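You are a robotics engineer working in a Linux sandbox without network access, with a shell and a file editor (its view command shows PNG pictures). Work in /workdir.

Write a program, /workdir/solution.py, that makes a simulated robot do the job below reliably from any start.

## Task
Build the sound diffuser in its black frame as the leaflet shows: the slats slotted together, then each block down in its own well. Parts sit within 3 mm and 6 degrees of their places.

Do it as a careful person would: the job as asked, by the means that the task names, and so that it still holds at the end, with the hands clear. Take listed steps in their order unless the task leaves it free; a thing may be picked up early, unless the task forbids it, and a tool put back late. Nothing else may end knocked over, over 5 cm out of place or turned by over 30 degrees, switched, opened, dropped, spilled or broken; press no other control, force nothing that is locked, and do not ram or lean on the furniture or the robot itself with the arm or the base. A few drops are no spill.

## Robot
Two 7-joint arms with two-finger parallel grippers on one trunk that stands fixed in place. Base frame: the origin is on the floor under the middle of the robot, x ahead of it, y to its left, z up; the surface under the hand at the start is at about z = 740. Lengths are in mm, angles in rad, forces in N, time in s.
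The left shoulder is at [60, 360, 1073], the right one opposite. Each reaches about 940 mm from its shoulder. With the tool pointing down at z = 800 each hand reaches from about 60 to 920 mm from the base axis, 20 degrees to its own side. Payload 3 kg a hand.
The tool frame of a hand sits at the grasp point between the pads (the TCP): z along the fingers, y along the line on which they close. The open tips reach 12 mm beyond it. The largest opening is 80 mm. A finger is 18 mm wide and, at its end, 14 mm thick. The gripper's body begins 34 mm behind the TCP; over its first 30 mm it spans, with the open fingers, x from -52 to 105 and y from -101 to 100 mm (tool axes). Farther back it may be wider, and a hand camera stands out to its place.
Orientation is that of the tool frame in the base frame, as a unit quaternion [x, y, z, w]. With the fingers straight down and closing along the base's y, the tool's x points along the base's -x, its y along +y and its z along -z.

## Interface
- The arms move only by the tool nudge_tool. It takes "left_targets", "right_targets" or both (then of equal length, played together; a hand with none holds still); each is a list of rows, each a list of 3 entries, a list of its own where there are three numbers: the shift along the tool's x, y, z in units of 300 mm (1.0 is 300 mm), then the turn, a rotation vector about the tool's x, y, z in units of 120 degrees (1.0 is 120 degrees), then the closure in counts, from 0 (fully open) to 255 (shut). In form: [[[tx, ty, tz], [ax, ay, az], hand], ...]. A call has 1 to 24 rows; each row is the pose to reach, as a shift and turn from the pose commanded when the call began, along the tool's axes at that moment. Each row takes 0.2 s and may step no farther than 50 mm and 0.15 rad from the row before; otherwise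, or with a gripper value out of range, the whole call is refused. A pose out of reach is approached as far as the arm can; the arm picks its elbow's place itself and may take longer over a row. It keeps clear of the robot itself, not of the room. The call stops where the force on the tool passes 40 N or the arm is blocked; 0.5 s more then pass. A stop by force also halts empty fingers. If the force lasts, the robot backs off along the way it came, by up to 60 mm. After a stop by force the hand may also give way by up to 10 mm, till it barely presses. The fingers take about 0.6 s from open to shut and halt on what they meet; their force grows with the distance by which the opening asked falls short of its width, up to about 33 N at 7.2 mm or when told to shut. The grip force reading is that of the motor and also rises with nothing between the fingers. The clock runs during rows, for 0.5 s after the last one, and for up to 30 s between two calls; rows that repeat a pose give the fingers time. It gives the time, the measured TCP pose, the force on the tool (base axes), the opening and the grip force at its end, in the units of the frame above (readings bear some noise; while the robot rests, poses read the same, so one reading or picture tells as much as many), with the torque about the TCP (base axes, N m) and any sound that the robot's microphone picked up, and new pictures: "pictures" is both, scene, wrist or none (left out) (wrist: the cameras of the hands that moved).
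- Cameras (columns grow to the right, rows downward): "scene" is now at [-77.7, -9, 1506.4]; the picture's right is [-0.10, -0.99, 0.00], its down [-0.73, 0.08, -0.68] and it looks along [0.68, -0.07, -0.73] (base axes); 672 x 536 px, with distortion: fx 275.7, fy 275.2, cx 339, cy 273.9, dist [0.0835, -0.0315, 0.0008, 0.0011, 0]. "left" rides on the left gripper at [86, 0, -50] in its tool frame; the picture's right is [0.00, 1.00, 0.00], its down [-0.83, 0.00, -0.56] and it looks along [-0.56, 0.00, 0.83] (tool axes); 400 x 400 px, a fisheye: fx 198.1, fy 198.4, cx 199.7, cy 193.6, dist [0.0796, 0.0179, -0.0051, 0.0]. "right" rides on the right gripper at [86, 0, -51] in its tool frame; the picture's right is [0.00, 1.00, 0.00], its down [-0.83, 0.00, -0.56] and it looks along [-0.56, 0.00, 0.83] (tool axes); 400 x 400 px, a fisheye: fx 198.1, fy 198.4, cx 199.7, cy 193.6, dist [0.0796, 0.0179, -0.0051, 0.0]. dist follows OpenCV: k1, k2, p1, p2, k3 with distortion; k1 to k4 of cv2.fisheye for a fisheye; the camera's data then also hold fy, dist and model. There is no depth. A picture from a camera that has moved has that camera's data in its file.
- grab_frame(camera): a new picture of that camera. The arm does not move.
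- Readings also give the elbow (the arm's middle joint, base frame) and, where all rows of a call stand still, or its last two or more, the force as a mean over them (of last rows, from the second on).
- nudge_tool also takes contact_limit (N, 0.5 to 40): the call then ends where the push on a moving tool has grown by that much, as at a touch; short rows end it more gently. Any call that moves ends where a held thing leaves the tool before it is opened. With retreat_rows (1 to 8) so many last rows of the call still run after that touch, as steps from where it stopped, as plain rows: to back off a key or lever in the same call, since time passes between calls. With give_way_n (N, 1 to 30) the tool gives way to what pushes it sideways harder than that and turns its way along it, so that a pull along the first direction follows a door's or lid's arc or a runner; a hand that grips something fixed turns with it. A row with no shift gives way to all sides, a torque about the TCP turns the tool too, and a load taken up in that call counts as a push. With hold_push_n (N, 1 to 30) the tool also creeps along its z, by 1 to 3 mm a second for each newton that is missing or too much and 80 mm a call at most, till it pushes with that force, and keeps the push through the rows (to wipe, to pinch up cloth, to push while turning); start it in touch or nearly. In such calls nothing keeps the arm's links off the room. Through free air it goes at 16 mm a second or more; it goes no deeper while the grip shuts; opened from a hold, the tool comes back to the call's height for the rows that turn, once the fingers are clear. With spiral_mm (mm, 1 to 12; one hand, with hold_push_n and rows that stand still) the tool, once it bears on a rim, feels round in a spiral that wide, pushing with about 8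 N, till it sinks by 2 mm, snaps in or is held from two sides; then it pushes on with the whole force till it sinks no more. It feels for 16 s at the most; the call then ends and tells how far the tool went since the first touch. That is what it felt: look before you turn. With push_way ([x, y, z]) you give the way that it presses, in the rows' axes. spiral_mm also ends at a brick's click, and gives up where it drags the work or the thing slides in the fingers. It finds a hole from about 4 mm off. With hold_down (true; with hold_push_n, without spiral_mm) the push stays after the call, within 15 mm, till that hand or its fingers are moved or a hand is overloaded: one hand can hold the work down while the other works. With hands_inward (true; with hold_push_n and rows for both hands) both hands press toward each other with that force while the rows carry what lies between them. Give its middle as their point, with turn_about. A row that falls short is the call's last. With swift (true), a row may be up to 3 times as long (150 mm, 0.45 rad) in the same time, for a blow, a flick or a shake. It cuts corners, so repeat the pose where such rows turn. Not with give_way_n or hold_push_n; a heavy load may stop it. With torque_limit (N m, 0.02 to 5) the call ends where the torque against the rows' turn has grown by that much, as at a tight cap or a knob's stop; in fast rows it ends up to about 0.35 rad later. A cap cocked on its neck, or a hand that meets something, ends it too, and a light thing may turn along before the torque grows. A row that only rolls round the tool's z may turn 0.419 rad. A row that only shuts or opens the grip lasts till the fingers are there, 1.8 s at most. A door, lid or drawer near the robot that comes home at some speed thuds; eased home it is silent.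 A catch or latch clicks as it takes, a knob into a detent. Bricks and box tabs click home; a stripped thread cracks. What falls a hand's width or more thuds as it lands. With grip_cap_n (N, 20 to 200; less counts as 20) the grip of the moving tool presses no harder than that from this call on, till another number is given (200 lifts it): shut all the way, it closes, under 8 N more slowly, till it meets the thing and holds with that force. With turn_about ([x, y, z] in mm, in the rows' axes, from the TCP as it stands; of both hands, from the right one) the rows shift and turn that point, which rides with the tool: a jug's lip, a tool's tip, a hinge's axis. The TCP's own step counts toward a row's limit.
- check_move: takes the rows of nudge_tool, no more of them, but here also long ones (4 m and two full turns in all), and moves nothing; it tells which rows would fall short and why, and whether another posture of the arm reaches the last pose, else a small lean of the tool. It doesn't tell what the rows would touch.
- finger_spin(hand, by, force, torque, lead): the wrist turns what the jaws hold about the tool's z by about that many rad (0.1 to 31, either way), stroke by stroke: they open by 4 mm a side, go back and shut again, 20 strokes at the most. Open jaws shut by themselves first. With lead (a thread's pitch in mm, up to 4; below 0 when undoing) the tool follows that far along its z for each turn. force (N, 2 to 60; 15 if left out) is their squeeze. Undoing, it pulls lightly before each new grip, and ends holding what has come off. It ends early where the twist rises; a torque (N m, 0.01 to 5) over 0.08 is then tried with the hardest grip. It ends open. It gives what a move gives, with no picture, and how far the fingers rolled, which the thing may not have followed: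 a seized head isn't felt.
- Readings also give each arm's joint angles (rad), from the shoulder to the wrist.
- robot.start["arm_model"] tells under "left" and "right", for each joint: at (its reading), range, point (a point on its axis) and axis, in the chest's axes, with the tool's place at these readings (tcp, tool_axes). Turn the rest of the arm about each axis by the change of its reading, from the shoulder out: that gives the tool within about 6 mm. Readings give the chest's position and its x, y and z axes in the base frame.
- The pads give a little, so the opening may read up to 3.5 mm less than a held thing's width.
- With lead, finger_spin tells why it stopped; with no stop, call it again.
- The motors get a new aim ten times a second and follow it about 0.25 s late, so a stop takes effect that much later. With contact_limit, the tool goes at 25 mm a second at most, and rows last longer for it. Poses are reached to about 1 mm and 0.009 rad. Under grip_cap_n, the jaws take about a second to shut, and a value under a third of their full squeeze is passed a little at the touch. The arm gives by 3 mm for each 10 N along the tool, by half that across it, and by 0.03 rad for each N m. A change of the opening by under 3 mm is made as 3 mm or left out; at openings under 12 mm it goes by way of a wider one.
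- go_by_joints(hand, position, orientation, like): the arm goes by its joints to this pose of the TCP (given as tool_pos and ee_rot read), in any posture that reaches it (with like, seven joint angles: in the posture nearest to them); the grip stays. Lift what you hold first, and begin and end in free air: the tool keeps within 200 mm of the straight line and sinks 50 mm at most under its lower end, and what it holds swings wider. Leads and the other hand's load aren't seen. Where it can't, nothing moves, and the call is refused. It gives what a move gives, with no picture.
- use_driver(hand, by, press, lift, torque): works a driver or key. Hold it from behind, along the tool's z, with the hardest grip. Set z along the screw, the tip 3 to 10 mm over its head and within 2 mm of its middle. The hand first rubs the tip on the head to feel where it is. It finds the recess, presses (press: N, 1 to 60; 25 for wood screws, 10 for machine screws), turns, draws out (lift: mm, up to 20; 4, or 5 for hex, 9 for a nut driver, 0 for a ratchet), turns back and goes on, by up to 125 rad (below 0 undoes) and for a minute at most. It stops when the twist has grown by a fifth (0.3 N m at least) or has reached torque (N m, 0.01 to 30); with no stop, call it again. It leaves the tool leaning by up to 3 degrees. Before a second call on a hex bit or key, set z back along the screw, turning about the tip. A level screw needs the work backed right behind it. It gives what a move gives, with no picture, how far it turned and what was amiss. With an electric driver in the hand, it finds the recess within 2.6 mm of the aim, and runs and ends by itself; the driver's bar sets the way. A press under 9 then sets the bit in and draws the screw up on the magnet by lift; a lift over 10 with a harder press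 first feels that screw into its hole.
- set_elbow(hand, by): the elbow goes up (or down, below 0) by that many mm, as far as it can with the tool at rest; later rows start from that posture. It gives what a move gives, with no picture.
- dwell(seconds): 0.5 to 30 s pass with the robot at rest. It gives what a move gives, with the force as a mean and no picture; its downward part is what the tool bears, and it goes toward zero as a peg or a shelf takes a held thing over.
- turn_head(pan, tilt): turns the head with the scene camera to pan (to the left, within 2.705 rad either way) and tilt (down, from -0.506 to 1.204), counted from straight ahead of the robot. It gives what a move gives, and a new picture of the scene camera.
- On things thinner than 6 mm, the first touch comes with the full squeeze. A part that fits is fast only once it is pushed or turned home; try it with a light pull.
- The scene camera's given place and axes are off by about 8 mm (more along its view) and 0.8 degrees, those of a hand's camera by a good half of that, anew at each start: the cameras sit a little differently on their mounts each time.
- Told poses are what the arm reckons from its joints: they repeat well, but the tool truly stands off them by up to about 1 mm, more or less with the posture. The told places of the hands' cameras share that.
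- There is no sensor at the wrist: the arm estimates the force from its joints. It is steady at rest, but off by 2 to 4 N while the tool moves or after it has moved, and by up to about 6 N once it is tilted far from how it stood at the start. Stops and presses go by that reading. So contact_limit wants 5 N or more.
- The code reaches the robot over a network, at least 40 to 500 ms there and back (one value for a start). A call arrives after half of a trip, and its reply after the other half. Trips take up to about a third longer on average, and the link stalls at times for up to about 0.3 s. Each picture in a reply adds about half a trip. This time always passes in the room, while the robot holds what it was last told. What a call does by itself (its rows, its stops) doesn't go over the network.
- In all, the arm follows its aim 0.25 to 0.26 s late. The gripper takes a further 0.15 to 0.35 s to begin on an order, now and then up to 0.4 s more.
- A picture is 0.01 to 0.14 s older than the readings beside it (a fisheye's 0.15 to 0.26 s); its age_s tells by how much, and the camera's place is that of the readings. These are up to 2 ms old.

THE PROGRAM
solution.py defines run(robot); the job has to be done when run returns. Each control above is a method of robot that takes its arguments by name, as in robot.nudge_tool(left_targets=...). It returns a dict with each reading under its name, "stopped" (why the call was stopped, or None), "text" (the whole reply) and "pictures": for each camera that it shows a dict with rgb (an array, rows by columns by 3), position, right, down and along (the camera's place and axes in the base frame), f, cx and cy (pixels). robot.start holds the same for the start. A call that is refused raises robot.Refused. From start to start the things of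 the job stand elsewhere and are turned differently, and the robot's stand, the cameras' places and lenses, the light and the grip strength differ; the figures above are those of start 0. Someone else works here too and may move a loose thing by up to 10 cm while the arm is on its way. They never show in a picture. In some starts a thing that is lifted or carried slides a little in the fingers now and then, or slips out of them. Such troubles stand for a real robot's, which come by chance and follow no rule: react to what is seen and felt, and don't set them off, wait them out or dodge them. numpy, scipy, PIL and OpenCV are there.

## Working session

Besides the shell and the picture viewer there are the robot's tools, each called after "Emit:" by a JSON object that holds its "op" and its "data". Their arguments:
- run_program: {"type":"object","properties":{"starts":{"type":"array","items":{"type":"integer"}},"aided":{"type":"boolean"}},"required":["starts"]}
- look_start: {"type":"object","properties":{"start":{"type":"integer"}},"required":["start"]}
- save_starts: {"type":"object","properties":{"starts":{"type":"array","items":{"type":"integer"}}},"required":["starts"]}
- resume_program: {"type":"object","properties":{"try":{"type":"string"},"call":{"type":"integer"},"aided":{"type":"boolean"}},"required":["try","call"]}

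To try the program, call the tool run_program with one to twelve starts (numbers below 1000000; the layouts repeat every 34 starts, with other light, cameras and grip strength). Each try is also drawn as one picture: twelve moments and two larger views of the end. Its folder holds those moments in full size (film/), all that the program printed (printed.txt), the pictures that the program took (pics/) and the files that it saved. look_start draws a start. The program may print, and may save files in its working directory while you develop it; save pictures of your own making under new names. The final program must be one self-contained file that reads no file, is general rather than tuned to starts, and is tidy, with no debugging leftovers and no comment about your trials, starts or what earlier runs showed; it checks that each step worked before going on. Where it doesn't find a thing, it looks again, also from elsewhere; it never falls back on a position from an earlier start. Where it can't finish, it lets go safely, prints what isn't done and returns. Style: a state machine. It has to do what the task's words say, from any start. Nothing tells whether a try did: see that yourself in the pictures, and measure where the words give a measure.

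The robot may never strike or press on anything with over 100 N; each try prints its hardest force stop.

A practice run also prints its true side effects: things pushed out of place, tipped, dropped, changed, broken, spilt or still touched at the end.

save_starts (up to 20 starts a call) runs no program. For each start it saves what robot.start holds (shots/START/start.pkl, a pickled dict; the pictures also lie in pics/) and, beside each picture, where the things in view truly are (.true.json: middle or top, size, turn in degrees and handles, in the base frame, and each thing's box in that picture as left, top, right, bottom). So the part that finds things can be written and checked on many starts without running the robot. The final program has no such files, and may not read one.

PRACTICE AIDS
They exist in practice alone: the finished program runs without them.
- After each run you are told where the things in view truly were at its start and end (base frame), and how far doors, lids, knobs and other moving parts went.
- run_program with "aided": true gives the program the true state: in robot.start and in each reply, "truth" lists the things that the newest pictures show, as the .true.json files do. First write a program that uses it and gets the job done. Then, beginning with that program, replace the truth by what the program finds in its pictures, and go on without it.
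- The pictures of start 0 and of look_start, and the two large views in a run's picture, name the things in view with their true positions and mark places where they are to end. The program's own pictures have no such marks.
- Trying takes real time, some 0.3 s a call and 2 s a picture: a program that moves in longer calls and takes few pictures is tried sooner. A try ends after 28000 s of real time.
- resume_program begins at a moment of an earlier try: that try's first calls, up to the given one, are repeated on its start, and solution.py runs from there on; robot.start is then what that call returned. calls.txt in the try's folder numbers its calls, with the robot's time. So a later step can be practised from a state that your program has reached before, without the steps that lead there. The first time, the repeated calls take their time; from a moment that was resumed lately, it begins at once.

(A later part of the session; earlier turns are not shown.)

View /workdir/tmp/t.png

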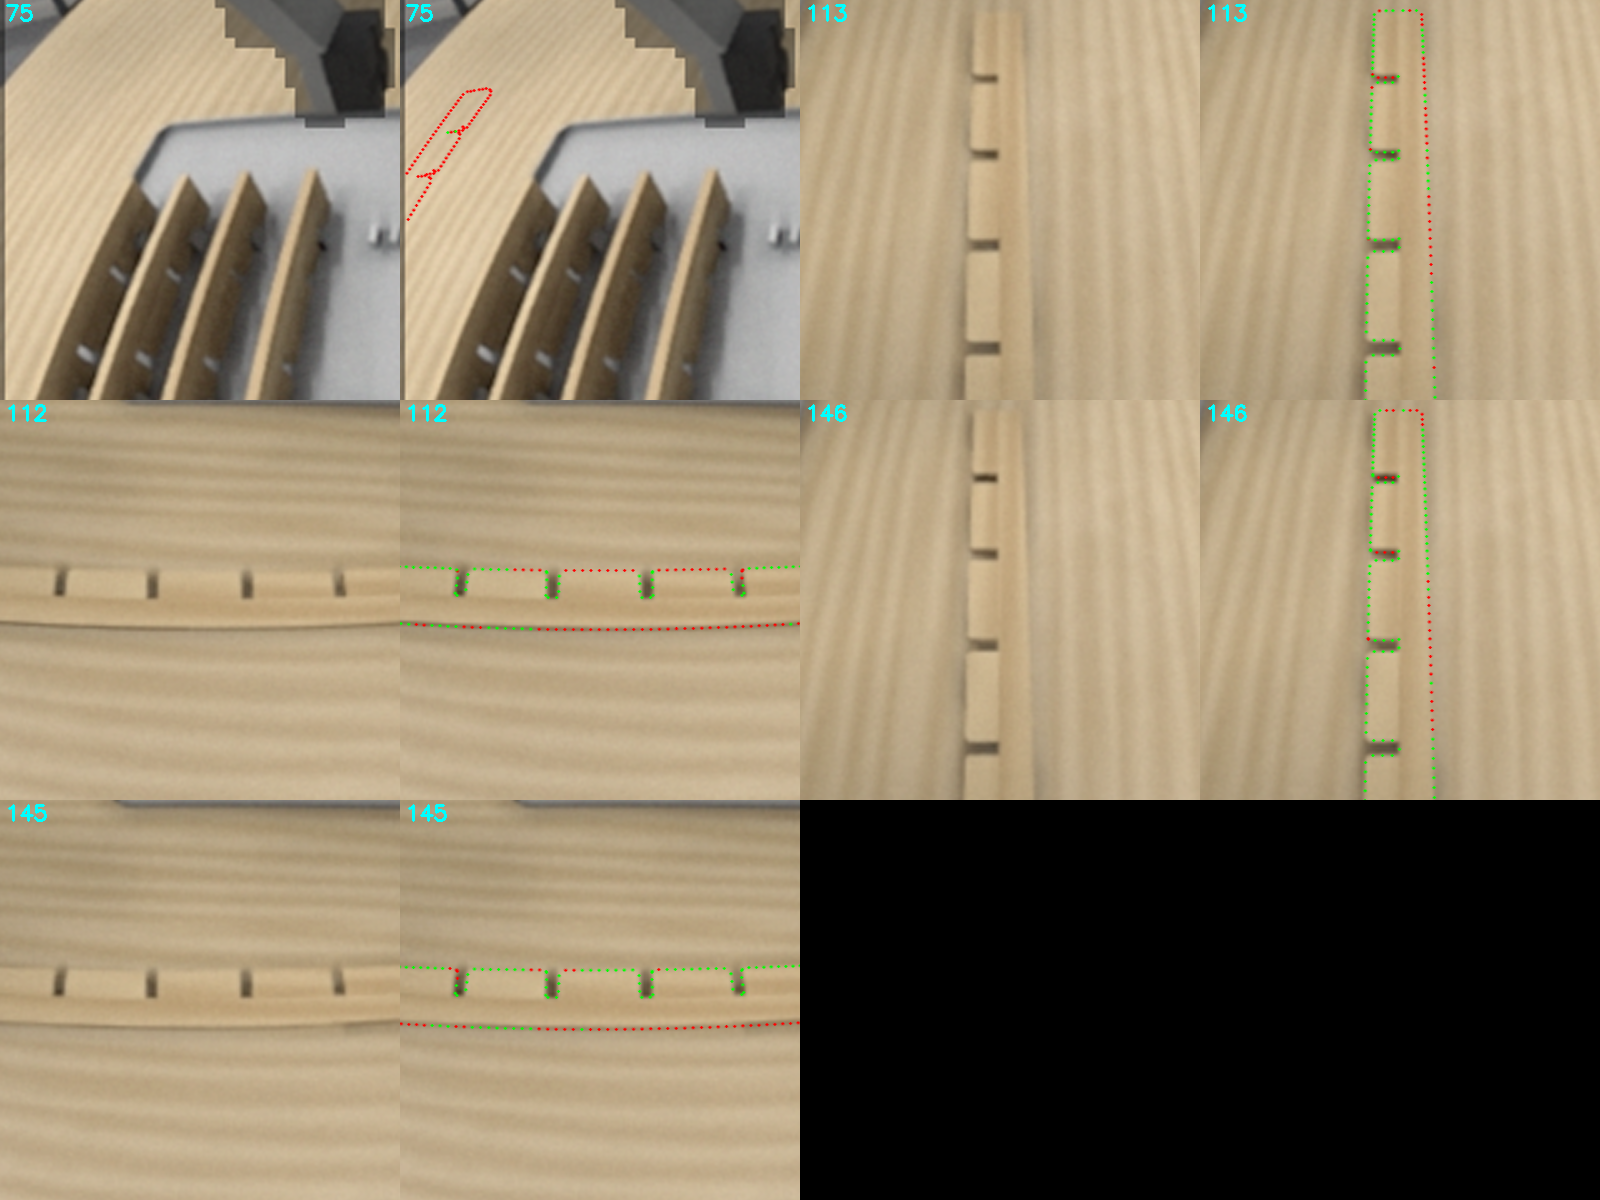

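```bash
cd /workdir && rm -f tmp/t.png; cat tmp/t24.py; ls tmp/*.py | tr '\n' ' '; cat tmp/dev.py
```

```text
# views of grip/examine snapshots with overlay: RUN what:call...
import sys; sys.path.insert(0,'/workdir/tmp')
from dbg import *
import S
run='runs/'+sys.argv[1]; ims=[]
for a in sys.argv[2:]:
    what,call,*idx=a.split(':'); sn=[s for s in snaps(run) if s['what']==what and s['call']<=int(call)][-1]; b,V,part=restore(S,run,sn)
    if what=='grip': g=b.find_grip(V,part,sn["extra"],False)
    elif what=='examine': b.examine(V,part,*sn['extra'])
    v=V[int(idx[0]) if idx else 0]
    im=draw(S,v,[part] if part else [],b.bodies,sc=2.5); c=(v.project(part.pose[:3,3]) if part else np.array([200,200])); c=np.clip((1000-c*2.5).astype(int),200,800)
    im=im[c[1]-200:c[1]+200,c[0]-200:c[0]+200].copy(); cv2.putText(im,f"{sn['call']}",(5,20),0,.7,(255,255,0),2); ims.append(im)
tile(ims,min(len(ims),4))
tmp/S.py tmp/brief.py tmp/cal.py tmp/cal2.py tmp/cal3.py tmp/calls.py tmp/cam.py tmp/cfg.py tmp/colstat.py tmp/dbg.py tmp/dev.py tmp/e1.py tmp/e2.py tmp/e3.py tmp/e4.py tmp/e5.py tmp/e6.py tmp/e7.py tmp/ed.py tmp/fitdims.py tmp/geo.py tmp/gs.py tmp/lib0.py tmp/pic.py tmp/replay.py tmp/sheet.py tmp/slips.py tmp/t1.py tmp/t10.py tmp/t11.py tmp/t12.py tmp/t13.py tmp/t14.py tmp/t15.py tmp/t16.py tmp/t17.py tmp/t18.py tmp/t19.py tmp/t2.py tmp/t20.py tmp/t21.py tmp/t22.py tmp/t23.py tmp/t23b.py tmp/t24.py tmp/t25.py tmp/t26.py tmp/t27.py tmp/t28.py tmp/t3.py tmp/t30.py tmp/t31.py tmp/t32.py tmp/t33.py tmp/t34.py tmp/t4.py tmp/t5.py tmp/t6.py tmp/t7.py tmp/t8.py tmp/t9.py tmp/tile.py tmp/trb.py 

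# ======================= development add-on (not part of the final file) =======================
import pickle as _pk, time as _tm
np.set_printoptions(suppress=True, precision=2, linewidth=200)
_LOG = []; _RNG = []
def _p(*a): _LOG.append(' '.join(str(x) for x in a))
def _sh(T): return f"{T[:3,3].round(1)}{Rotation.from_matrix(T[:3,:3]).as_euler('xyz',degrees=True).round(1)}"
def _wrap(cls, name, after):
    f = getattr(cls, name)
    def g(s, *a, **k):
        pre = [x.pose.copy() for x in a if isinstance(x, Body)]
        r = f(s, *a, **k); after(s, a, k, r, pre); return r
    setattr(cls, name, g)
class _Rec:
    def __init__(s, r): s._r = r; s.start = r.start; s.Refused = r.Refused; s.calls = []; s.t = 0; s.n = 0
    job = None; plan = None; done = 0
    def _due(s, k):
        j = s.job
        if not (s.plan and j.held and 'contact_limit' not in k and j.move.arm.name + '_targets' in k): return False
        rows = k[j.move.arm.name + '_targets']
        if rows[0][2] < 250 or np.linalg.norm(rows[-1][0]) < 0.05: return False
        s.plan[0] -= 1
        return s.plan[0] < 0
    def _drop(s, k):
        arm = s.job.move.arm; key = arm.name + '_targets'; rows = k[key]; cut = int(s.plan[1] * max(len(rows) - 4, 1)); s.plan = None; s.done += 1
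        g = round(255 * (1 - (arm.width + 8) / 80))
        if _DROP.get('scatter') and s.lifting:
            R = _RNG[0]; part = s.job.held; low = s.job.move.grip
            T = shift(*R.uniform(-1, 1, 2) * _DROP['scatter'][0]) @ shift(z=R.uniform(*_DROP['scatter'][2])) @ arm.aim @ turn(x=R.uniform(-1, 1) * _DROP['scatter'][1] * DEGREE)
            if _DROP.get('topple') and not part.is_slat: T = shift(z=max(TABLE + 125 - T[2, 3], 0)) @ level(T @ DOWN, T[2, 3]) @ turn(z=R.uniform(-0.5, 0.5)) @ DOWN @ turn(y=0.9)
            if part.is_slat: T[1, 3] = arm.aim[1, 3] + R.normal(0, 3)
            up = shift(z=T[2, 3] - arm.aim[2, 3]) @ arm.aim
            rows = arm._rows(arm.between(arm.aim, up) + arm.between(up, T) + [T] * 3)[key]; cut = len(rows) - 2; g = 90
            if not part.is_slat: g = 0
        s._r.nudge_tool(**{key: rows[:cut] + [[r[0], r[1], g] for r in rows[cut:cut + 3]]})
        o = s._r.nudge_tool(**{key: [[[0, 0, 0], [0, 0, 0], 255]] * 2})
        _p('   DROPPED on purpose at', o[arm.name + '_tool_pos'])
        o['stopped'] = 'the held thing left the tool'; return o
    def __getattr__(s, n):
        def g(**k):
            s.n += 1
            try: o = s._drop(k) if n == 'nudge_tool' and s._due(k) else getattr(s._r, n)(**k)
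            except s._r.Refused as e:
                s.calls.append((n, k, str(e))); _p('REFUSED', n, e); raise
            c = dict(o); c.pop('truth', None)
            if c.get('pictures'): c['pictures'] = {h: {kk: vv for kk, vv in p.items() if kk != 'rgb'} for h, p in c['pictures'].items()}
            s.calls.append((n, k, c)); s.t = o.get('time_s', s.t)
            if n == 'check_move' and 'fall short' in o['text']: _p('   check', o['text'][:300])
            if n == 'go_by_joints': _p('   joints', k['hand'], o[k['hand'] + '_elbow'])
            return o
        return g
_SNAP = []
def _snap(what, b, views, part=None, extra=None):
    bodies = b.bodies
    _SNAP.append(dict(what=what, call=_ROB[0].n, views=[(v.tag, v.tool, v.opening_, v.camera.mount.copy()) for v in views],
        frame=b.frame and b.frame.pose.copy(), leaflet=b.leaflet and b.leaflet.pose.copy(), seats=[s.part and s.part.pose.copy() for s in b.seats] if False else [None if s.part is None else s.part.pose.copy() for s in b.seats],
        loose=[(p.kind, p.pose.copy()) for p in b.loose], part=None if part is None else (part.kind, part.pose.copy(), bodies.index(part) if part in bodies else None), extra=extra))
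_ROB = []
def _pre(cls, name, before):
    f = getattr(cls, name)
    def g(s, *a, **k):
        before(s, a, k); return f(s, *a, **k)
    setattr(cls, name, g)
def _hooks(rob):
    _ROB.append(rob)
    def vw(s, a, k, r, p): r.tag = (rob.n, s.name); r.opening_ = s.width
    _wrap(Arm, 'view', vw)
    _pre(Bench, 'track_frame', lambda s, a, k: _snap('frame', s, a[0], None, (a[1:], k)))
    _pre(Bench, 'find_parts', lambda s, a, k: _snap('parts', s, s.views, None, a + tuple(k.values())))
    _pre(Bench, 'judge_guess', lambda s, a, k: (_snap('judge', s, s.views, None, [(g.kind, g.pose.copy()) for g in s.guesses]), _p('   guess', s.guesses[0].kind, _sh(s.guesses[0].pose), round(s.guesses[0].mark, 2), 'of', len(s.guesses)), setattr(s, 'g0', s.guesses[0]), setattr(s, 'l0', list(s.loose))))
    _wrap(Bench, 'judge_guess', lambda s, a, k, r, p: _p('   judged', round(s.g0.mark, 2), [f'{b.kind} {_sh(b.pose)} {b.mark:.2f}' for b in s.loose if b not in s.l0], 'missing', dict(s.missing)))
    _pre(Bench, 'find_grip', lambda s, a, k: _snap('grip', s, a[0], a[1], a[2]))
    _pre(Bench, 'examine', lambda s, a, k: len(a[0]) <= 3 and _snap('examine', s, a[0], a[1], a[2:]))
    _wrap(Bench, 'track_frame', lambda s, a, k, r, p: _p('   frame', round(r, 2), _sh(s.frame.pose)))
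    _wrap(Bench, 'calibrate', lambda s, a, k, r, p: _p('   mount', r, _sh(a[0][0].camera.mount), _sh(s.frame.pose)))
    _wrap(Bench, 'find_leaflet', lambda s, a, k, r, p: _p('   leaflet', s.leaflet and _sh(s.leaflet.pose)))
    _wrap(Bench, 'find_parts', lambda s, a, k, r, p: _p('   parts', *[f'\n      {b.kind} {_sh(b.pose)} {getattr(b,"seen",0):.2f}' for b in s.loose], '\n      missing', dict(s.missing)))
    def ex(s, a, k, r, p):
        a[1].seen = r
        if len(a[0]) <= 3: _p('   examine', a[1].kind, round(r, 2), 'moved', _sh(inverse(p[0]) @ a[1].pose))
    _wrap(Bench, 'examine', ex)
    _wrap(Bench, 'find_grip', lambda s, a, k, r, p: _p('   grip', round(support([Matches(a[0][0], a[1], s.bodies, 2)]), 2), 'part moved in tool', _sh(inverse(r) @ a[2])))
    def fo(s, a, k, r, p):
        if len(a) > 1 and a[1] or k.get('touch'):
            _p('   touch', a[1] if len(a) > 1 else k.get('touch'), 'STOP' if r else 'free', 'short of end', (s.pose[:3, 3] - a[0][-1][:3, 3]).round(1), 'F', s.reply[s.name + '_contact_force'], 'T', s.reply[s.name + '_torque'])
    _wrap(Arm, 'follow', fo)
    for st in State:
        n = st.name.lower()
        if hasattr(Job, n):
            def mk(n, f):
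                def g(s):
                    t = _tm.process_time(); _p(f'#{len(rob.calls)} t{rob.t:.0f}', n.upper()); r = f(s); t = _tm.process_time() - t
                    if t > 3: _p(f'   cpu {t:.0f}')
                    m = s.move
                    if n == 'plan' and m and r is State.APPROACH:
                        _p('==', m.arm.name, m.seat.name if m.seat else ('handover ' if m.onward else 'aside ') + m.part.kind, 'from', _sh(m.start), 'to', _sh(m.goal), 'grip', _sh(m.grip @ DOWN), 'cost', round(m.cost, 1), 'open', round(m.opening), 'slant', round(m.slant / DEGREE))
                    if n == 'plan' and m and r is State.APPROACH:
                        rob.plan = None
                        if any(w in m.part.kind for w in _DROP['kinds']) and (m.seat or not _DROP.get('topple')) and (m.start[0, 3] < 690 or not _DROP.get('topple') or _RNG[0].random() < 0.4) and rob.done < _DROP['most'] and _RNG[0].random() < _DROP['p']:
                            rob.plan = [0, 0.7 * _RNG[0].random()] if _RNG[0].random() < _DROP['lift'] else [1, _RNG[0].uniform(_DROP.get('late', 0), 1)]
                        rob.lifting = bool(rob.plan and rob.plan[0] == 0)
                        if _DROP['until'] and _DROP['until'] in s.bench.open_seats[0].kind: return State.FINISH
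                    if n == 'insert': _p('   end at', _sh(inverse(m.goal) @ m.arm.pose @ inverse(m.grip)), 'tries', s.tries)
                    if n == 'grasp': _p('   width', m.arm.width)
                    return r
                return g
            setattr(Job, n, mk(n, getattr(Job, n)))
    _wrap(Job, 'trouble', lambda s, a, k, r, p: _p('!!! TROUBLE', a[0]))
def run(robot):
    import warnings; warnings.simplefilter('ignore')
    rob = _Rec(robot); _hooks(rob); Job.MOST_TROUBLES = 14 + _DROP['most']
    _RNG.append(np.random.default_rng(_DROP['seed'] + int(robot.start['pictures']['scene']['rgb'][::40, ::40].sum())))
    import builtins
    g = globals(); g['print'] = lambda *a: builtins.print(*a) if not str(a[0]).startswith('Placed') else None
    rob.job = Job(rob)
    try: rob.job.run()
    finally:
        open('log.txt', 'w').write('\n'.join(_LOG) + '\n')
        st = dict(robot.start); st.pop('pictures', None); st.pop('truth', None)
        _pk.dump(_SNAP, open('snaps.pkl', 'wb'))
        _pk.dump((st, rob.calls), open('calls.pkl', 'wb'))
```

```bash
cd /workdir && python3 tmp/t24.py 027_start92 grip:468 grip:471 grip:478 grip:481 examine:487 grip:432 grip:435 examine:441
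```

```text
(no output)
```

View /workdir/tmp/t.png

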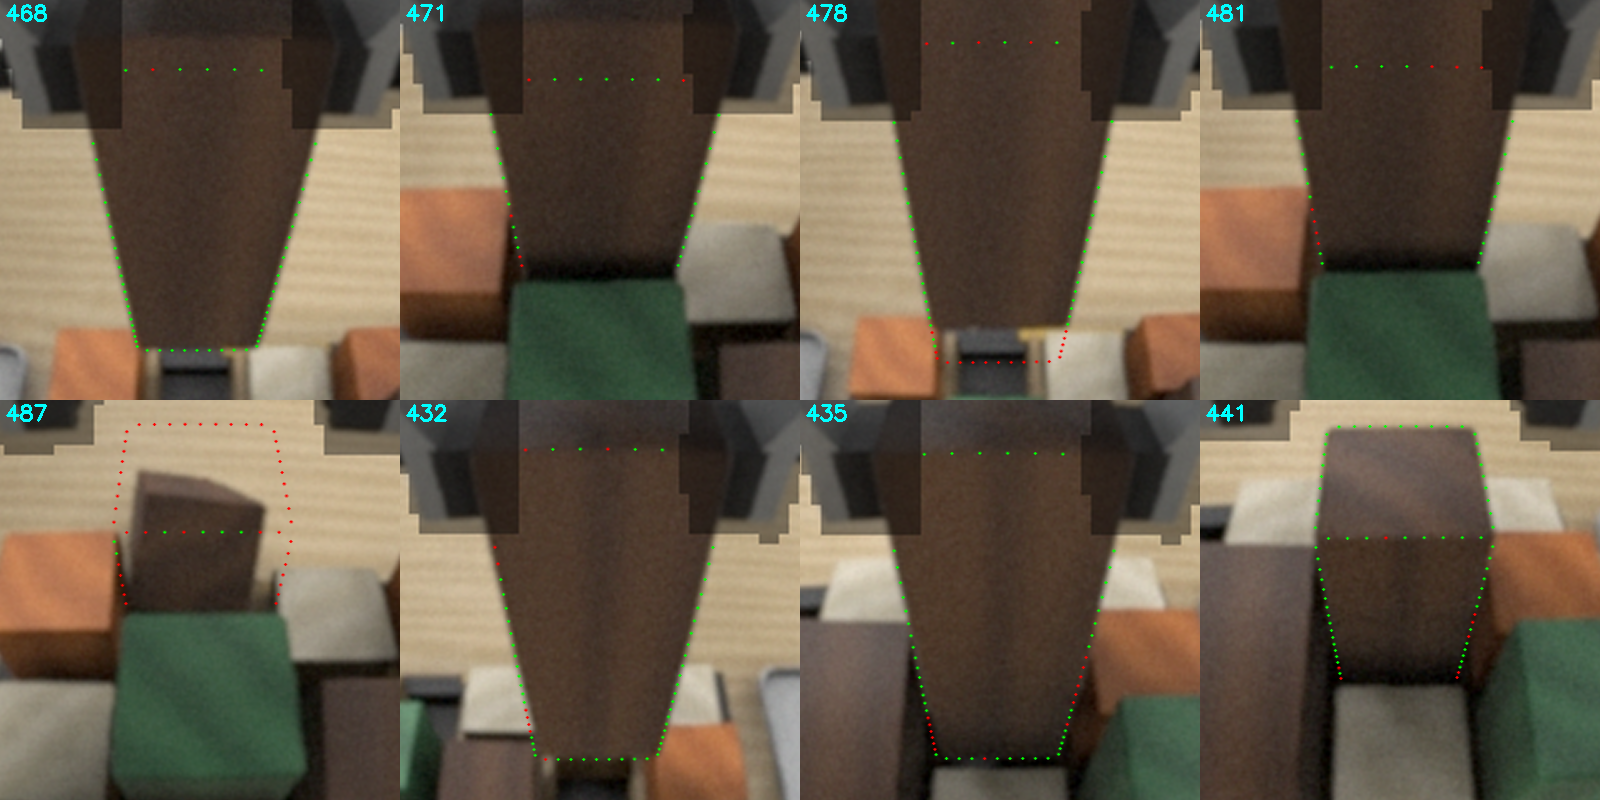

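```bash
cd /workdir && cat tmp/dbg.py; cat src/e_plan.py
```

```text
import sys,json,glob,pickle,time
import numpy as np, cv2
np.set_printoptions(suppress=True,precision=2,linewidth=200)
def pic(path):
    p=json.load(open(path[:-4]+'.json')); p['rgb']=cv2.imread(path)[:,:,::-1].copy(); return p
def mkview(S,path,cam,opening=80):
    p=pic(path); told=np.eye(4); told[:3,:3]=np.array([p['right'],p['down'],p['along']]).T; told[:3,3]=p['position']
    nom=np.eye(4); nom[:3,:3]=np.array([[0,1,0],[-.827,0,-.562],[-.562,0,.827]]).T; nom[:3,3]=[86,0,-50.5]
    return S.View(p,cam,told@np.linalg.inv(nom),opening)
def draw(S,view,bodies,others=None,sc=2,reach=2):
    im=np.clip(view.rgb,0,255)[:,:,::-1]; im=(255*(im/255.)**.8*(0.6+0.4*view.clear[...,None])).astype(np.uint8)
    im=cv2.resize(im,None,fx=sc,fy=sc,interpolation=cv2.INTER_CUBIC)
    for b in bodies:
        m=S.Matches(view,b,bodies if others is None else others,reach)
        for u,a in zip(view.project(S.carry(b.pose,m.points)),m.agreeing()):
            cv2.circle(im,tuple((((u+.5)*sc-.5)*16).astype(int)),14,(0,255,0) if a else (0,0,255),-1,cv2.LINE_AA,4)
    return im[::-1,::-1].copy()
PAL={'wood':(60,140,190),'white':(255,255,255),'grey':(150,150,150),'black':(90,0,0),'orange':(0,100,255),'green':(0,200,0),'brown':(120,0,160),'yellow':(0,255,255)}
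def classes(view):
    return sum(view.shares[k][...,None]*np.array(c) for k,c in PAL.items()).astype(np.uint8)[::-1,::-1].copy()
def tile(ims,cols,out='/workdir/tmp/t.png'):
    ims=list(ims)
    while len(ims)%cols: ims.append(np.zeros_like(ims[0]))
    cv2.imwrite(out,np.vstack([np.hstack(ims[i:i+cols]) for i in range(0,len(ims),cols)]))
def show(T):
    from scipy.spatial.transform import Rotation
    return f"{T[:3,3].round(2)} {Rotation.from_matrix(T[:3,:3]).as_euler('xyz',degrees=True).round(2)}"

_VC={}; _PF={}
def picfile(run,n):
    import os
    if run not in _PF:
        st,c=pickle.load(open(run+'/calls.pkl','rb')); files=sorted(glob.glob(run+'/pics/*.png'),key=lambda f:int(os.path.basename(f).split('_')[0]))[3:]
        _PF[run]=dict(zip([i+1 for i,(_,k,o) in enumerate(c) if not isinstance(o,str) and o.get('pictures')],files))
    return _PF[run][n]
def restore(S,run,sn):
    """bench, views, part from a snapshot"""
    b=S.Bench()
    if sn['frame'] is not None: b.set_frame(sn['frame'].copy())
    if sn['leaflet'] is not None: b.leaflet=S.Body('leaflet',sn['leaflet'])
    for s,p in zip(b.seats,sn['seats']):
        if p is not None: s.part=S.Body(s.kind,p.copy())
    b.loose=[S.Body(k,p.copy()) for k,p in sn['loose']]
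    views=[]
    for (n,h),tool,op,mount in sn['views']:
        if (run,n) not in _VC:
            if len(_VC)>40: _VC.clear()
            cam=S.Camera(); cam.mount=mount; _VC[run,n]=S.View(pic(picfile(run,n)),cam,tool,op); _VC[run,n].tag=(n,h)
        views.append(_VC[run,n])
    part=None
    if sn['part']: part=b.bodies[sn['part'][2]] if sn['part'][2] is not None else S.Body(sn['part'][0],sn['part'][1].copy())
    return b,views,part
def snaps(run,what=None,call=None):
    return [s for s in pickle.load(open(run+'/snaps.pkl','rb')) if (what is None or s['what']==what) and (call is None or s['call'] in call)]
# ---------------------------------------------------------------------------------------------
# Planning
# ---------------------------------------------------------------------------------------------

@dataclass(eq=False)
class Move:
    """A part's way from start to goal in one hand. grip is the tool's pose in the part's axes."""
    cost: float
    arm: Arm
    part: Body
    grip: np.ndarray
    start: np.ndarray
    opening: float
    blockers: list
    goal: np.ndarray = None
    seat: Seat = None
    onward: "Move" = None           # the other hand takes the part over at the goal
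    slant: float = 0.0              # the jaws meet the part askew, rolled by this angle

    @property
    def width(self):
        return gripped_width(self.part, self.grip)

    @property
    def take(self):
        return rolled(self.part, self.start, self.slant) @ self.grip

    @property
    def put(self):
        return landed(self.part, self.start, self.goal, self.grip) @ self.grip

    def room_from(self, body):
        """How far the hand stays from a body at both ends of the move."""
        return min(gaps(hand(tool, self.opening), body.solids).min() for tool in (self.take, self.put))


def landed(part, start, goal, grip):
    """The pose in which the part is let go.

    The table leaves the hand no room for a full quarter turn. So a block that lay is set on one of
    its lower edges, well short of where it would topple, and rocks onto its end from there.
    """
    if part.is_slat or abs(start[2, 2]) > 0.7 or goal[2, 2] < 0.7:
        return goal
    x, y = np.round(unit(grip[:2, 2]))
    edge, tip = shift(*(x, y, -1) * part.shape.size / 2), 0.45 * np.arctan2(BLOCK, part.shape.size[2])
    return goal @ edge @ turn(-y * tip, x * tip) @ inverse(edge)


def rolled(part, pose, slant):
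    """The part's pose after it has rolled about its length on whatever it rests on."""
    after = pose @ (turn(x=slant) if part.is_slat else turn(z=slant))
    lowest = [carry(one, part.shape.corners)[:, 2].min() for one in (pose, after)]
    return shift(z=lowest[0] - lowest[1]) @ after


def is_propped(part, pose):
    """Has a slat fallen without coming to lie flat? Then closing jaws may stand it up, either edge on top."""
    return part.is_slat and pose[2, 2] <= 0.7 and abs(lean(pose)) > 10 * DEGREE


def slants(part, pose):
    """A lying block may be taken askew, for more reach, and a leaning slat with level jaws."""
    if not part.is_slat:
        return [0] if part.is_upright else np.radians([0, -10, 10, -20, 20])
    return [0, -lean(pose)] if abs(lean(pose)) > 2 * DEGREE else [0]


def gripped_width(part, grip):
    return float(np.round(np.abs(grip[:3, 1]) @ part.shape.size))


def grips(kind, rest):
    """The ways to hold an upright or lying part from above, each with its cost."""
    length, width, height = extent(kind, rest)
    if kind.endswith("slat"):
        depths = (15, 9) if rest is UPRIGHT else (height - 0.5,)
        offsets = [x for x in (0, -PITCH, PITCH, -2 * PITCH, 2 * PITCH) if abs(x) < length / 2 - 20]
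    else:
        depths, offsets = (22, 14), (0, -6, 6) if rest is UPRIGHT else (0, -length / 3, length / 3)
    tilts = range(-45, 46, 5) if height > 10 else range(-15, 16, 5)
    for quarter, depth, offset, degrees in itertools.product(range(0, 4, 1 if length == width else 2),
                                                             depths, offsets, tilts):
        tilt = degrees * DEGREE
        tip = 12 * np.cos(tilt) + 9 * abs(np.sin(tilt))
        cost = abs(degrees) / 10 + 12 * abs(offset) / length + (depths[0] - depth) * (0.8 if width < 10 else 0.06)
        yield cost, (inverse(rest) @ turn(z=quarter * np.pi / 2) @ shift(offset, 0, height / 2 - depth + tip)
                     @ turn(y=tilt) @ DOWN)


def entry_height(part):
    """How high over its seat a part first meets the frame or the slats."""
    return RIM - FLOOR if part.kind == "long slat" else SLAT_HEIGHT


def way_in(part, grip):
    """The rows, in the seat's axes, by which a part gets between the walls that then guide it.

    A slat has next to no play. So the end under the camera dips into its notch first, a little short
    of the notch's back, and slides up to it; then the other end comes down. All the while the slat
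    weaves from side to side, so that an end that bears on the rim drops in.
    """
    hover = entry_height(part) + 4
    if not part.is_slat:
        return [shift(z=hover - sunk) for sunk in range(0, 13, 2)]
    length, side = part.shape.size[0], np.sign(grip[0, 0])
    corner = shift(side * length / 2, 0, -SLAT_HEIGHT / 2)
    stations = np.array([(-2, hover, 15), (-2, 9, 15), (1, 9, 15), (1, 9, 0), (0, 7, 0)])
    rows = [row for a, b in itertools.pairwise(stations) for row in np.linspace(a, b, int(1.2 * abs(b - a).max()) + 2)]
    return [corner @ shift(side * outward, 1.4 * np.sin(k), height) @ turn(y=side * rise / length) @ inverse(corner)
            for k, (outward, height, rise) in enumerate(rows)]


def hand(tool, opening):
    return solids(tool, hand_boxes(opening))


def is_from_above(tool):
    """Do the fingers point more down than sideways, and close about level?"""
    return tool[2, 2] < -0.5 and abs(tool[2, 1]) < 0.45


def lowest_points(rows):
    """The height of the lowest corner of each solid."""
    return rows[:, 0, 2] - (np.abs(rows[:, 1:4, 2]) * rows[:, 4]).sum(1)


def raised(tool, ceiling, part=None, grip=None):
    """The tool pose, lifted till the hand and the part in it are above the ceiling."""
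    lowest = lowest_points(hand(tool, 80)).min()
    if part:
        lowest = min(lowest, carry(tool @ inverse(grip), part.shape.corners)[:, 2].min())
    return shift(z=max(ceiling - lowest, 0)) @ tool


class Planner:
    """Chooses part, arm and grip so that the arm reaches both ends and the hand touches nothing."""
    MARGINS = np.repeat([2.5, 2.0, 7.0], [2, 4, 7])     # for the hand's boxes
    DETOUR = 12.0                                       # the cost of moving a part one more time
    RELEASE = 10.0                                      # the fingers open by that much to let go

    def __init__(self, bench, arms, is_feasible):
        self.bench, self.arms, self.is_feasible = bench, arms, is_feasible
        self.ceiling = None
        self.failed = []                                # tool poses at which a grasp has gone wrong
        self.staying = set()                            # loose parts that the present search may not move
        self.brushed = []                               # and those that a finger may push out of its way

    def _in_the_way(self, part, pose, grip, opening, ignored=(), room=3.0):
        """The loose parts that hinder a hand with the part at this pose; None if a fixed thing does.

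        On its way up or down, the part itself keeps that much room from the loose ones.
        """
        boxes = hand(pose @ grip, opening)
        if part.is_slat and abs(pose[2, 2]) < 0.7:
            boxes[:2, 0, 2] += 3.5          # the finger tips may touch what a flat slat lies on
        if lowest_points(boxes[6:]).min() < TABLE + 16 or gaps(boxes[6:], solids(pose, part.shape.hull)).min() < 4:
            return None
        way_up = np.concatenate([solids(shift(z=height) @ pose, part.shape.hull) for height in (8, 30, 60)])
        blockers = []
        for body in self.bench.bodies + self.bench.holders:
            if body is not part and body not in ignored and distance(body.pose, pose) < 450:
                other, loose = body.solids, body in self.bench.loose
                if (gaps(boxes, other).min(1) < self.MARGINS).any() or (loose and gaps(way_up, other).min() < room):
                    if not loose or body in self.staying:
                        return None
                    blockers.append(body)
        return blockers

    def _strain(self, arm, part, pose, grip):
        """The cost of reaching the part at this pose, and the place above it."""
        spare = arm.spare_reach(pose @ grip)
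        if spare > 0:
            spare = min(spare, arm.spare_reach(raised(pose @ grip, self.ceiling, part, grip)))
        return max(40 - spare, 0) / 12 + 3 * max(10 - spare, 0) if spare > 0 else np.inf

    def _landings(self, part, goal, rest):
        """Cost, arm, grip and blockers of the ways to put the part at the goal, the cheapest first."""
        ways = [(cost, grip, landed(part, part.pose, goal, grip)) for cost, grip in grips(part.kind, rest)]
        ways = [(cost + self._strain(arm, part, pose, grip), arm, grip, pose)
                for cost, grip, pose in ways for arm in self.arms]
        for cost, arm, grip, pose in sorted(ways, key=lambda way: way[0]):
            if cost < np.inf:
                blockers = self._in_the_way(part, pose, grip, gripped_width(part, grip) + self.RELEASE)
                if blockers is not None:
                    yield cost, arm, grip, blockers

    def _lifts(self, arm, part, grip):
        """The ways to take the part up with this grip, as moves without a goal."""
        starts = [start for start in part.equal_poses() if (start @ grip)[2, 2] < -0.3]
        for start, slant in [(start, slant) for start in starts for slant in slants(part, start)]:
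            pose = rolled(part, start, slant)
            if not is_from_above(pose @ grip):
                continue
            cost = self._strain(arm, part, pose, grip) + distance(pose, arm.home) / 1000 + 20 * abs(slant)
            cost += 5 * sum(distance(pose @ grip, tool) < 5 for tool in self.failed)
            for extra, room in ((0, 20), (1, 11), (3, 8)) if cost < np.inf else ():
                opening = gripped_width(part, inverse(start) @ pose @ grip) + room
                headroom = lowest_points(hand(pose @ grip, opening)).min() - part.corners[:, 2].min()
                if headroom < -1.5:
                    continue
                extra += 3 * (headroom < 9)         # a tray's rim may be there
                blockers = self._in_the_way(part, pose, grip, opening, self.brushed, room=-2.0)
                if blockers is not None:
                    yield Move(cost + extra, arm, part, grip, start, opening, blockers, slant=slant)
                    if not blockers:
                        break

    def _completed(self, lift, cost, blockers, **ending):
        blockers = list(dict.fromkeys(lift.blockers + blockers))
        cost += lift.cost + self.DETOUR * len(blockers)
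        cost += lift.arm.winding(lift.take, ending["goal"] @ lift.grip) / 4
        return replace(lift, cost=cost, blockers=blockers, **ending)

    def _moves(self, parts, goal, rest=UPRIGHT, seat=None, count=6):
        """The cheapest moves by which one hand brings one of the parts to the goal."""
        found = []
        for cost, arm, grip, blockers in self._landings(parts[0], goal, rest):
            if len(found) == count and cost > found[-1].cost:
                break
            found += [self._completed(lift, cost, blockers, goal=goal, seat=seat)
                      for part in parts for lift in self._lifts(arm, part, grip)]
            found = sorted(found, key=lambda move: move.cost)[:count]
        return found

    def _handovers(self, part, goal, seat=None, count=6):
        """The cheapest ways to take a flat slat by its edges and pass it, aslant, to the other hand."""
        if is_propped(part, part.pose):
            return []
        landings, found = list(itertools.islice(self._landings(part, goal, UPRIGHT), 60)), []
        for (cost, grip), giver in itertools.product(grips(part.kind, lying(part.kind)), self.arms):
            aslant = shift(620, 0, self.ceiling + 90) @ turn(x=giver.side * np.pi / 4)
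            meeting = min(Body(part.kind, aslant).equal_poses(), key=lambda pose: (pose @ grip)[2, 2])
            for lift in self._lifts(giver, part, grip) if giver.spare_reach(meeting @ grip) > 10 else ():
                for (more, taker, other_grip, blockers), start in itertools.product(
                        landings, Body(part.kind, meeting).equal_poses()):
                    tool = start @ other_grip
                    if (taker is not giver and taker.spare_reach(tool) > 10
                            and gaps(hand(tool, 30), hand(meeting @ grip, 50)).min() > 15):
                        onward = Move(more, taker, part, other_grip, start, 30, [], goal, seat)
                        found.append(self._completed(lift, cost + more, blockers, goal=meeting, onward=onward))
                        break
        return sorted(found, key=lambda move: move.cost)[:count]

    def _first_step(self, search, *arguments):
        """What to do first for the cheapest feasible move of a search: the move, or clearing its way."""
        for move in search(*arguments):
            if move.blockers:
                self.staying |= {move.part, move.blockers[0]}
                return self._put_aside(move.blockers[0], clear_of=move) or self._first_step(search, *arguments)
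            if self.is_feasible(move):
                return move
        return None

    def _goes_on(self, part, spot, goal):
        """Is there a plain way from the spot to the goal or, for a lying block, onto its end?"""
        before, part.pose = part.pose, spot
        if not (part.is_upright or part.is_slat):
            goal = level(spot @ inverse(lying(part.kind)), TABLE + part.shape.size[2] / 2)
        further = self._handovers(part, goal) if part.is_slat and not part.is_upright else self._moves([part], goal)
        part.pose = before
        return bool(further) and further[0].cost < self.DETOUR

    def _put_aside(self, part, toward=None, clear_of=None):
        """A move to a free spot, upright if it can be: on the way toward a pose, or clear of another move."""
        for rest in [UPRIGHT] * (part.is_upright or not part.is_slat) + [lying(part.kind)] * (not part.is_upright):
            for spot in self.bench.free_spots(part, rest)[:15]:
                if clear_of.room_from(Body(part.kind, spot)) > 20 if clear_of else self._goes_on(part, spot, toward):
                    first = self._first_step(self._moves, [part], spot, rest)
                    if first:
                        return first
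        return None

    def resting_place(self, move):
        """Where the hand can put down what it holds: on a free spot, or else where it came from."""
        for rest in (UPRIGHT, lying(move.part.kind)):
            for spot in self.bench.free_spots(move.part, rest):
                for pose in Body(move.part.kind, spot).equal_poses():
                    tool = pose @ move.grip
                    if (is_from_above(tool) and move.arm.spare_reach(tool) > 10
                            and self._in_the_way(move.part, pose, move.grip, move.width + self.RELEASE) == []):
                        return pose
        return move.start

    def next_move(self):
        """The next move in the leaflet's present step, or None."""
        leaning = [part for part in self.bench.loose if part.is_slat and abs(lean(part.pose)) > 5 * DEGREE]
        return self._search([]) or (self._search(leaning) if leaning else None)

    def _search(self, brushed):
        self.ceiling, self.staying, self.brushed = self.bench.ceiling(), set(), brushed
        seats = [seat for seat in self.bench.open_seats if seat.kind == self.bench.open_seats[0].kind]
        parts = [part for part in self.bench.loose if part.kind == seats[0].kind]
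        standing = [part for part in parts if part.is_upright]
        fallen = [part for part in parts if not part.is_upright]
        for seat in seats:
            goal, first = self.bench.frame.pose @ seat.pose, None
            for part in fallen:             # one that lies by the frame comes before more of them hem it in
                if not part.is_slat and distance(part.pose, self.bench.frame.pose) < 210:
                    first = first or self._put_aside(part, toward=goal)
            first = first or (standing and self._first_step(self._moves, standing, goal, UPRIGHT, seat))
            for part in fallen + standing:
                if part.is_slat and part in fallen:
                    first = first or self._first_step(self._handovers, part, goal, seat)
                first = first or self._put_aside(part, toward=goal)
            if first:
                return first
        return None
```

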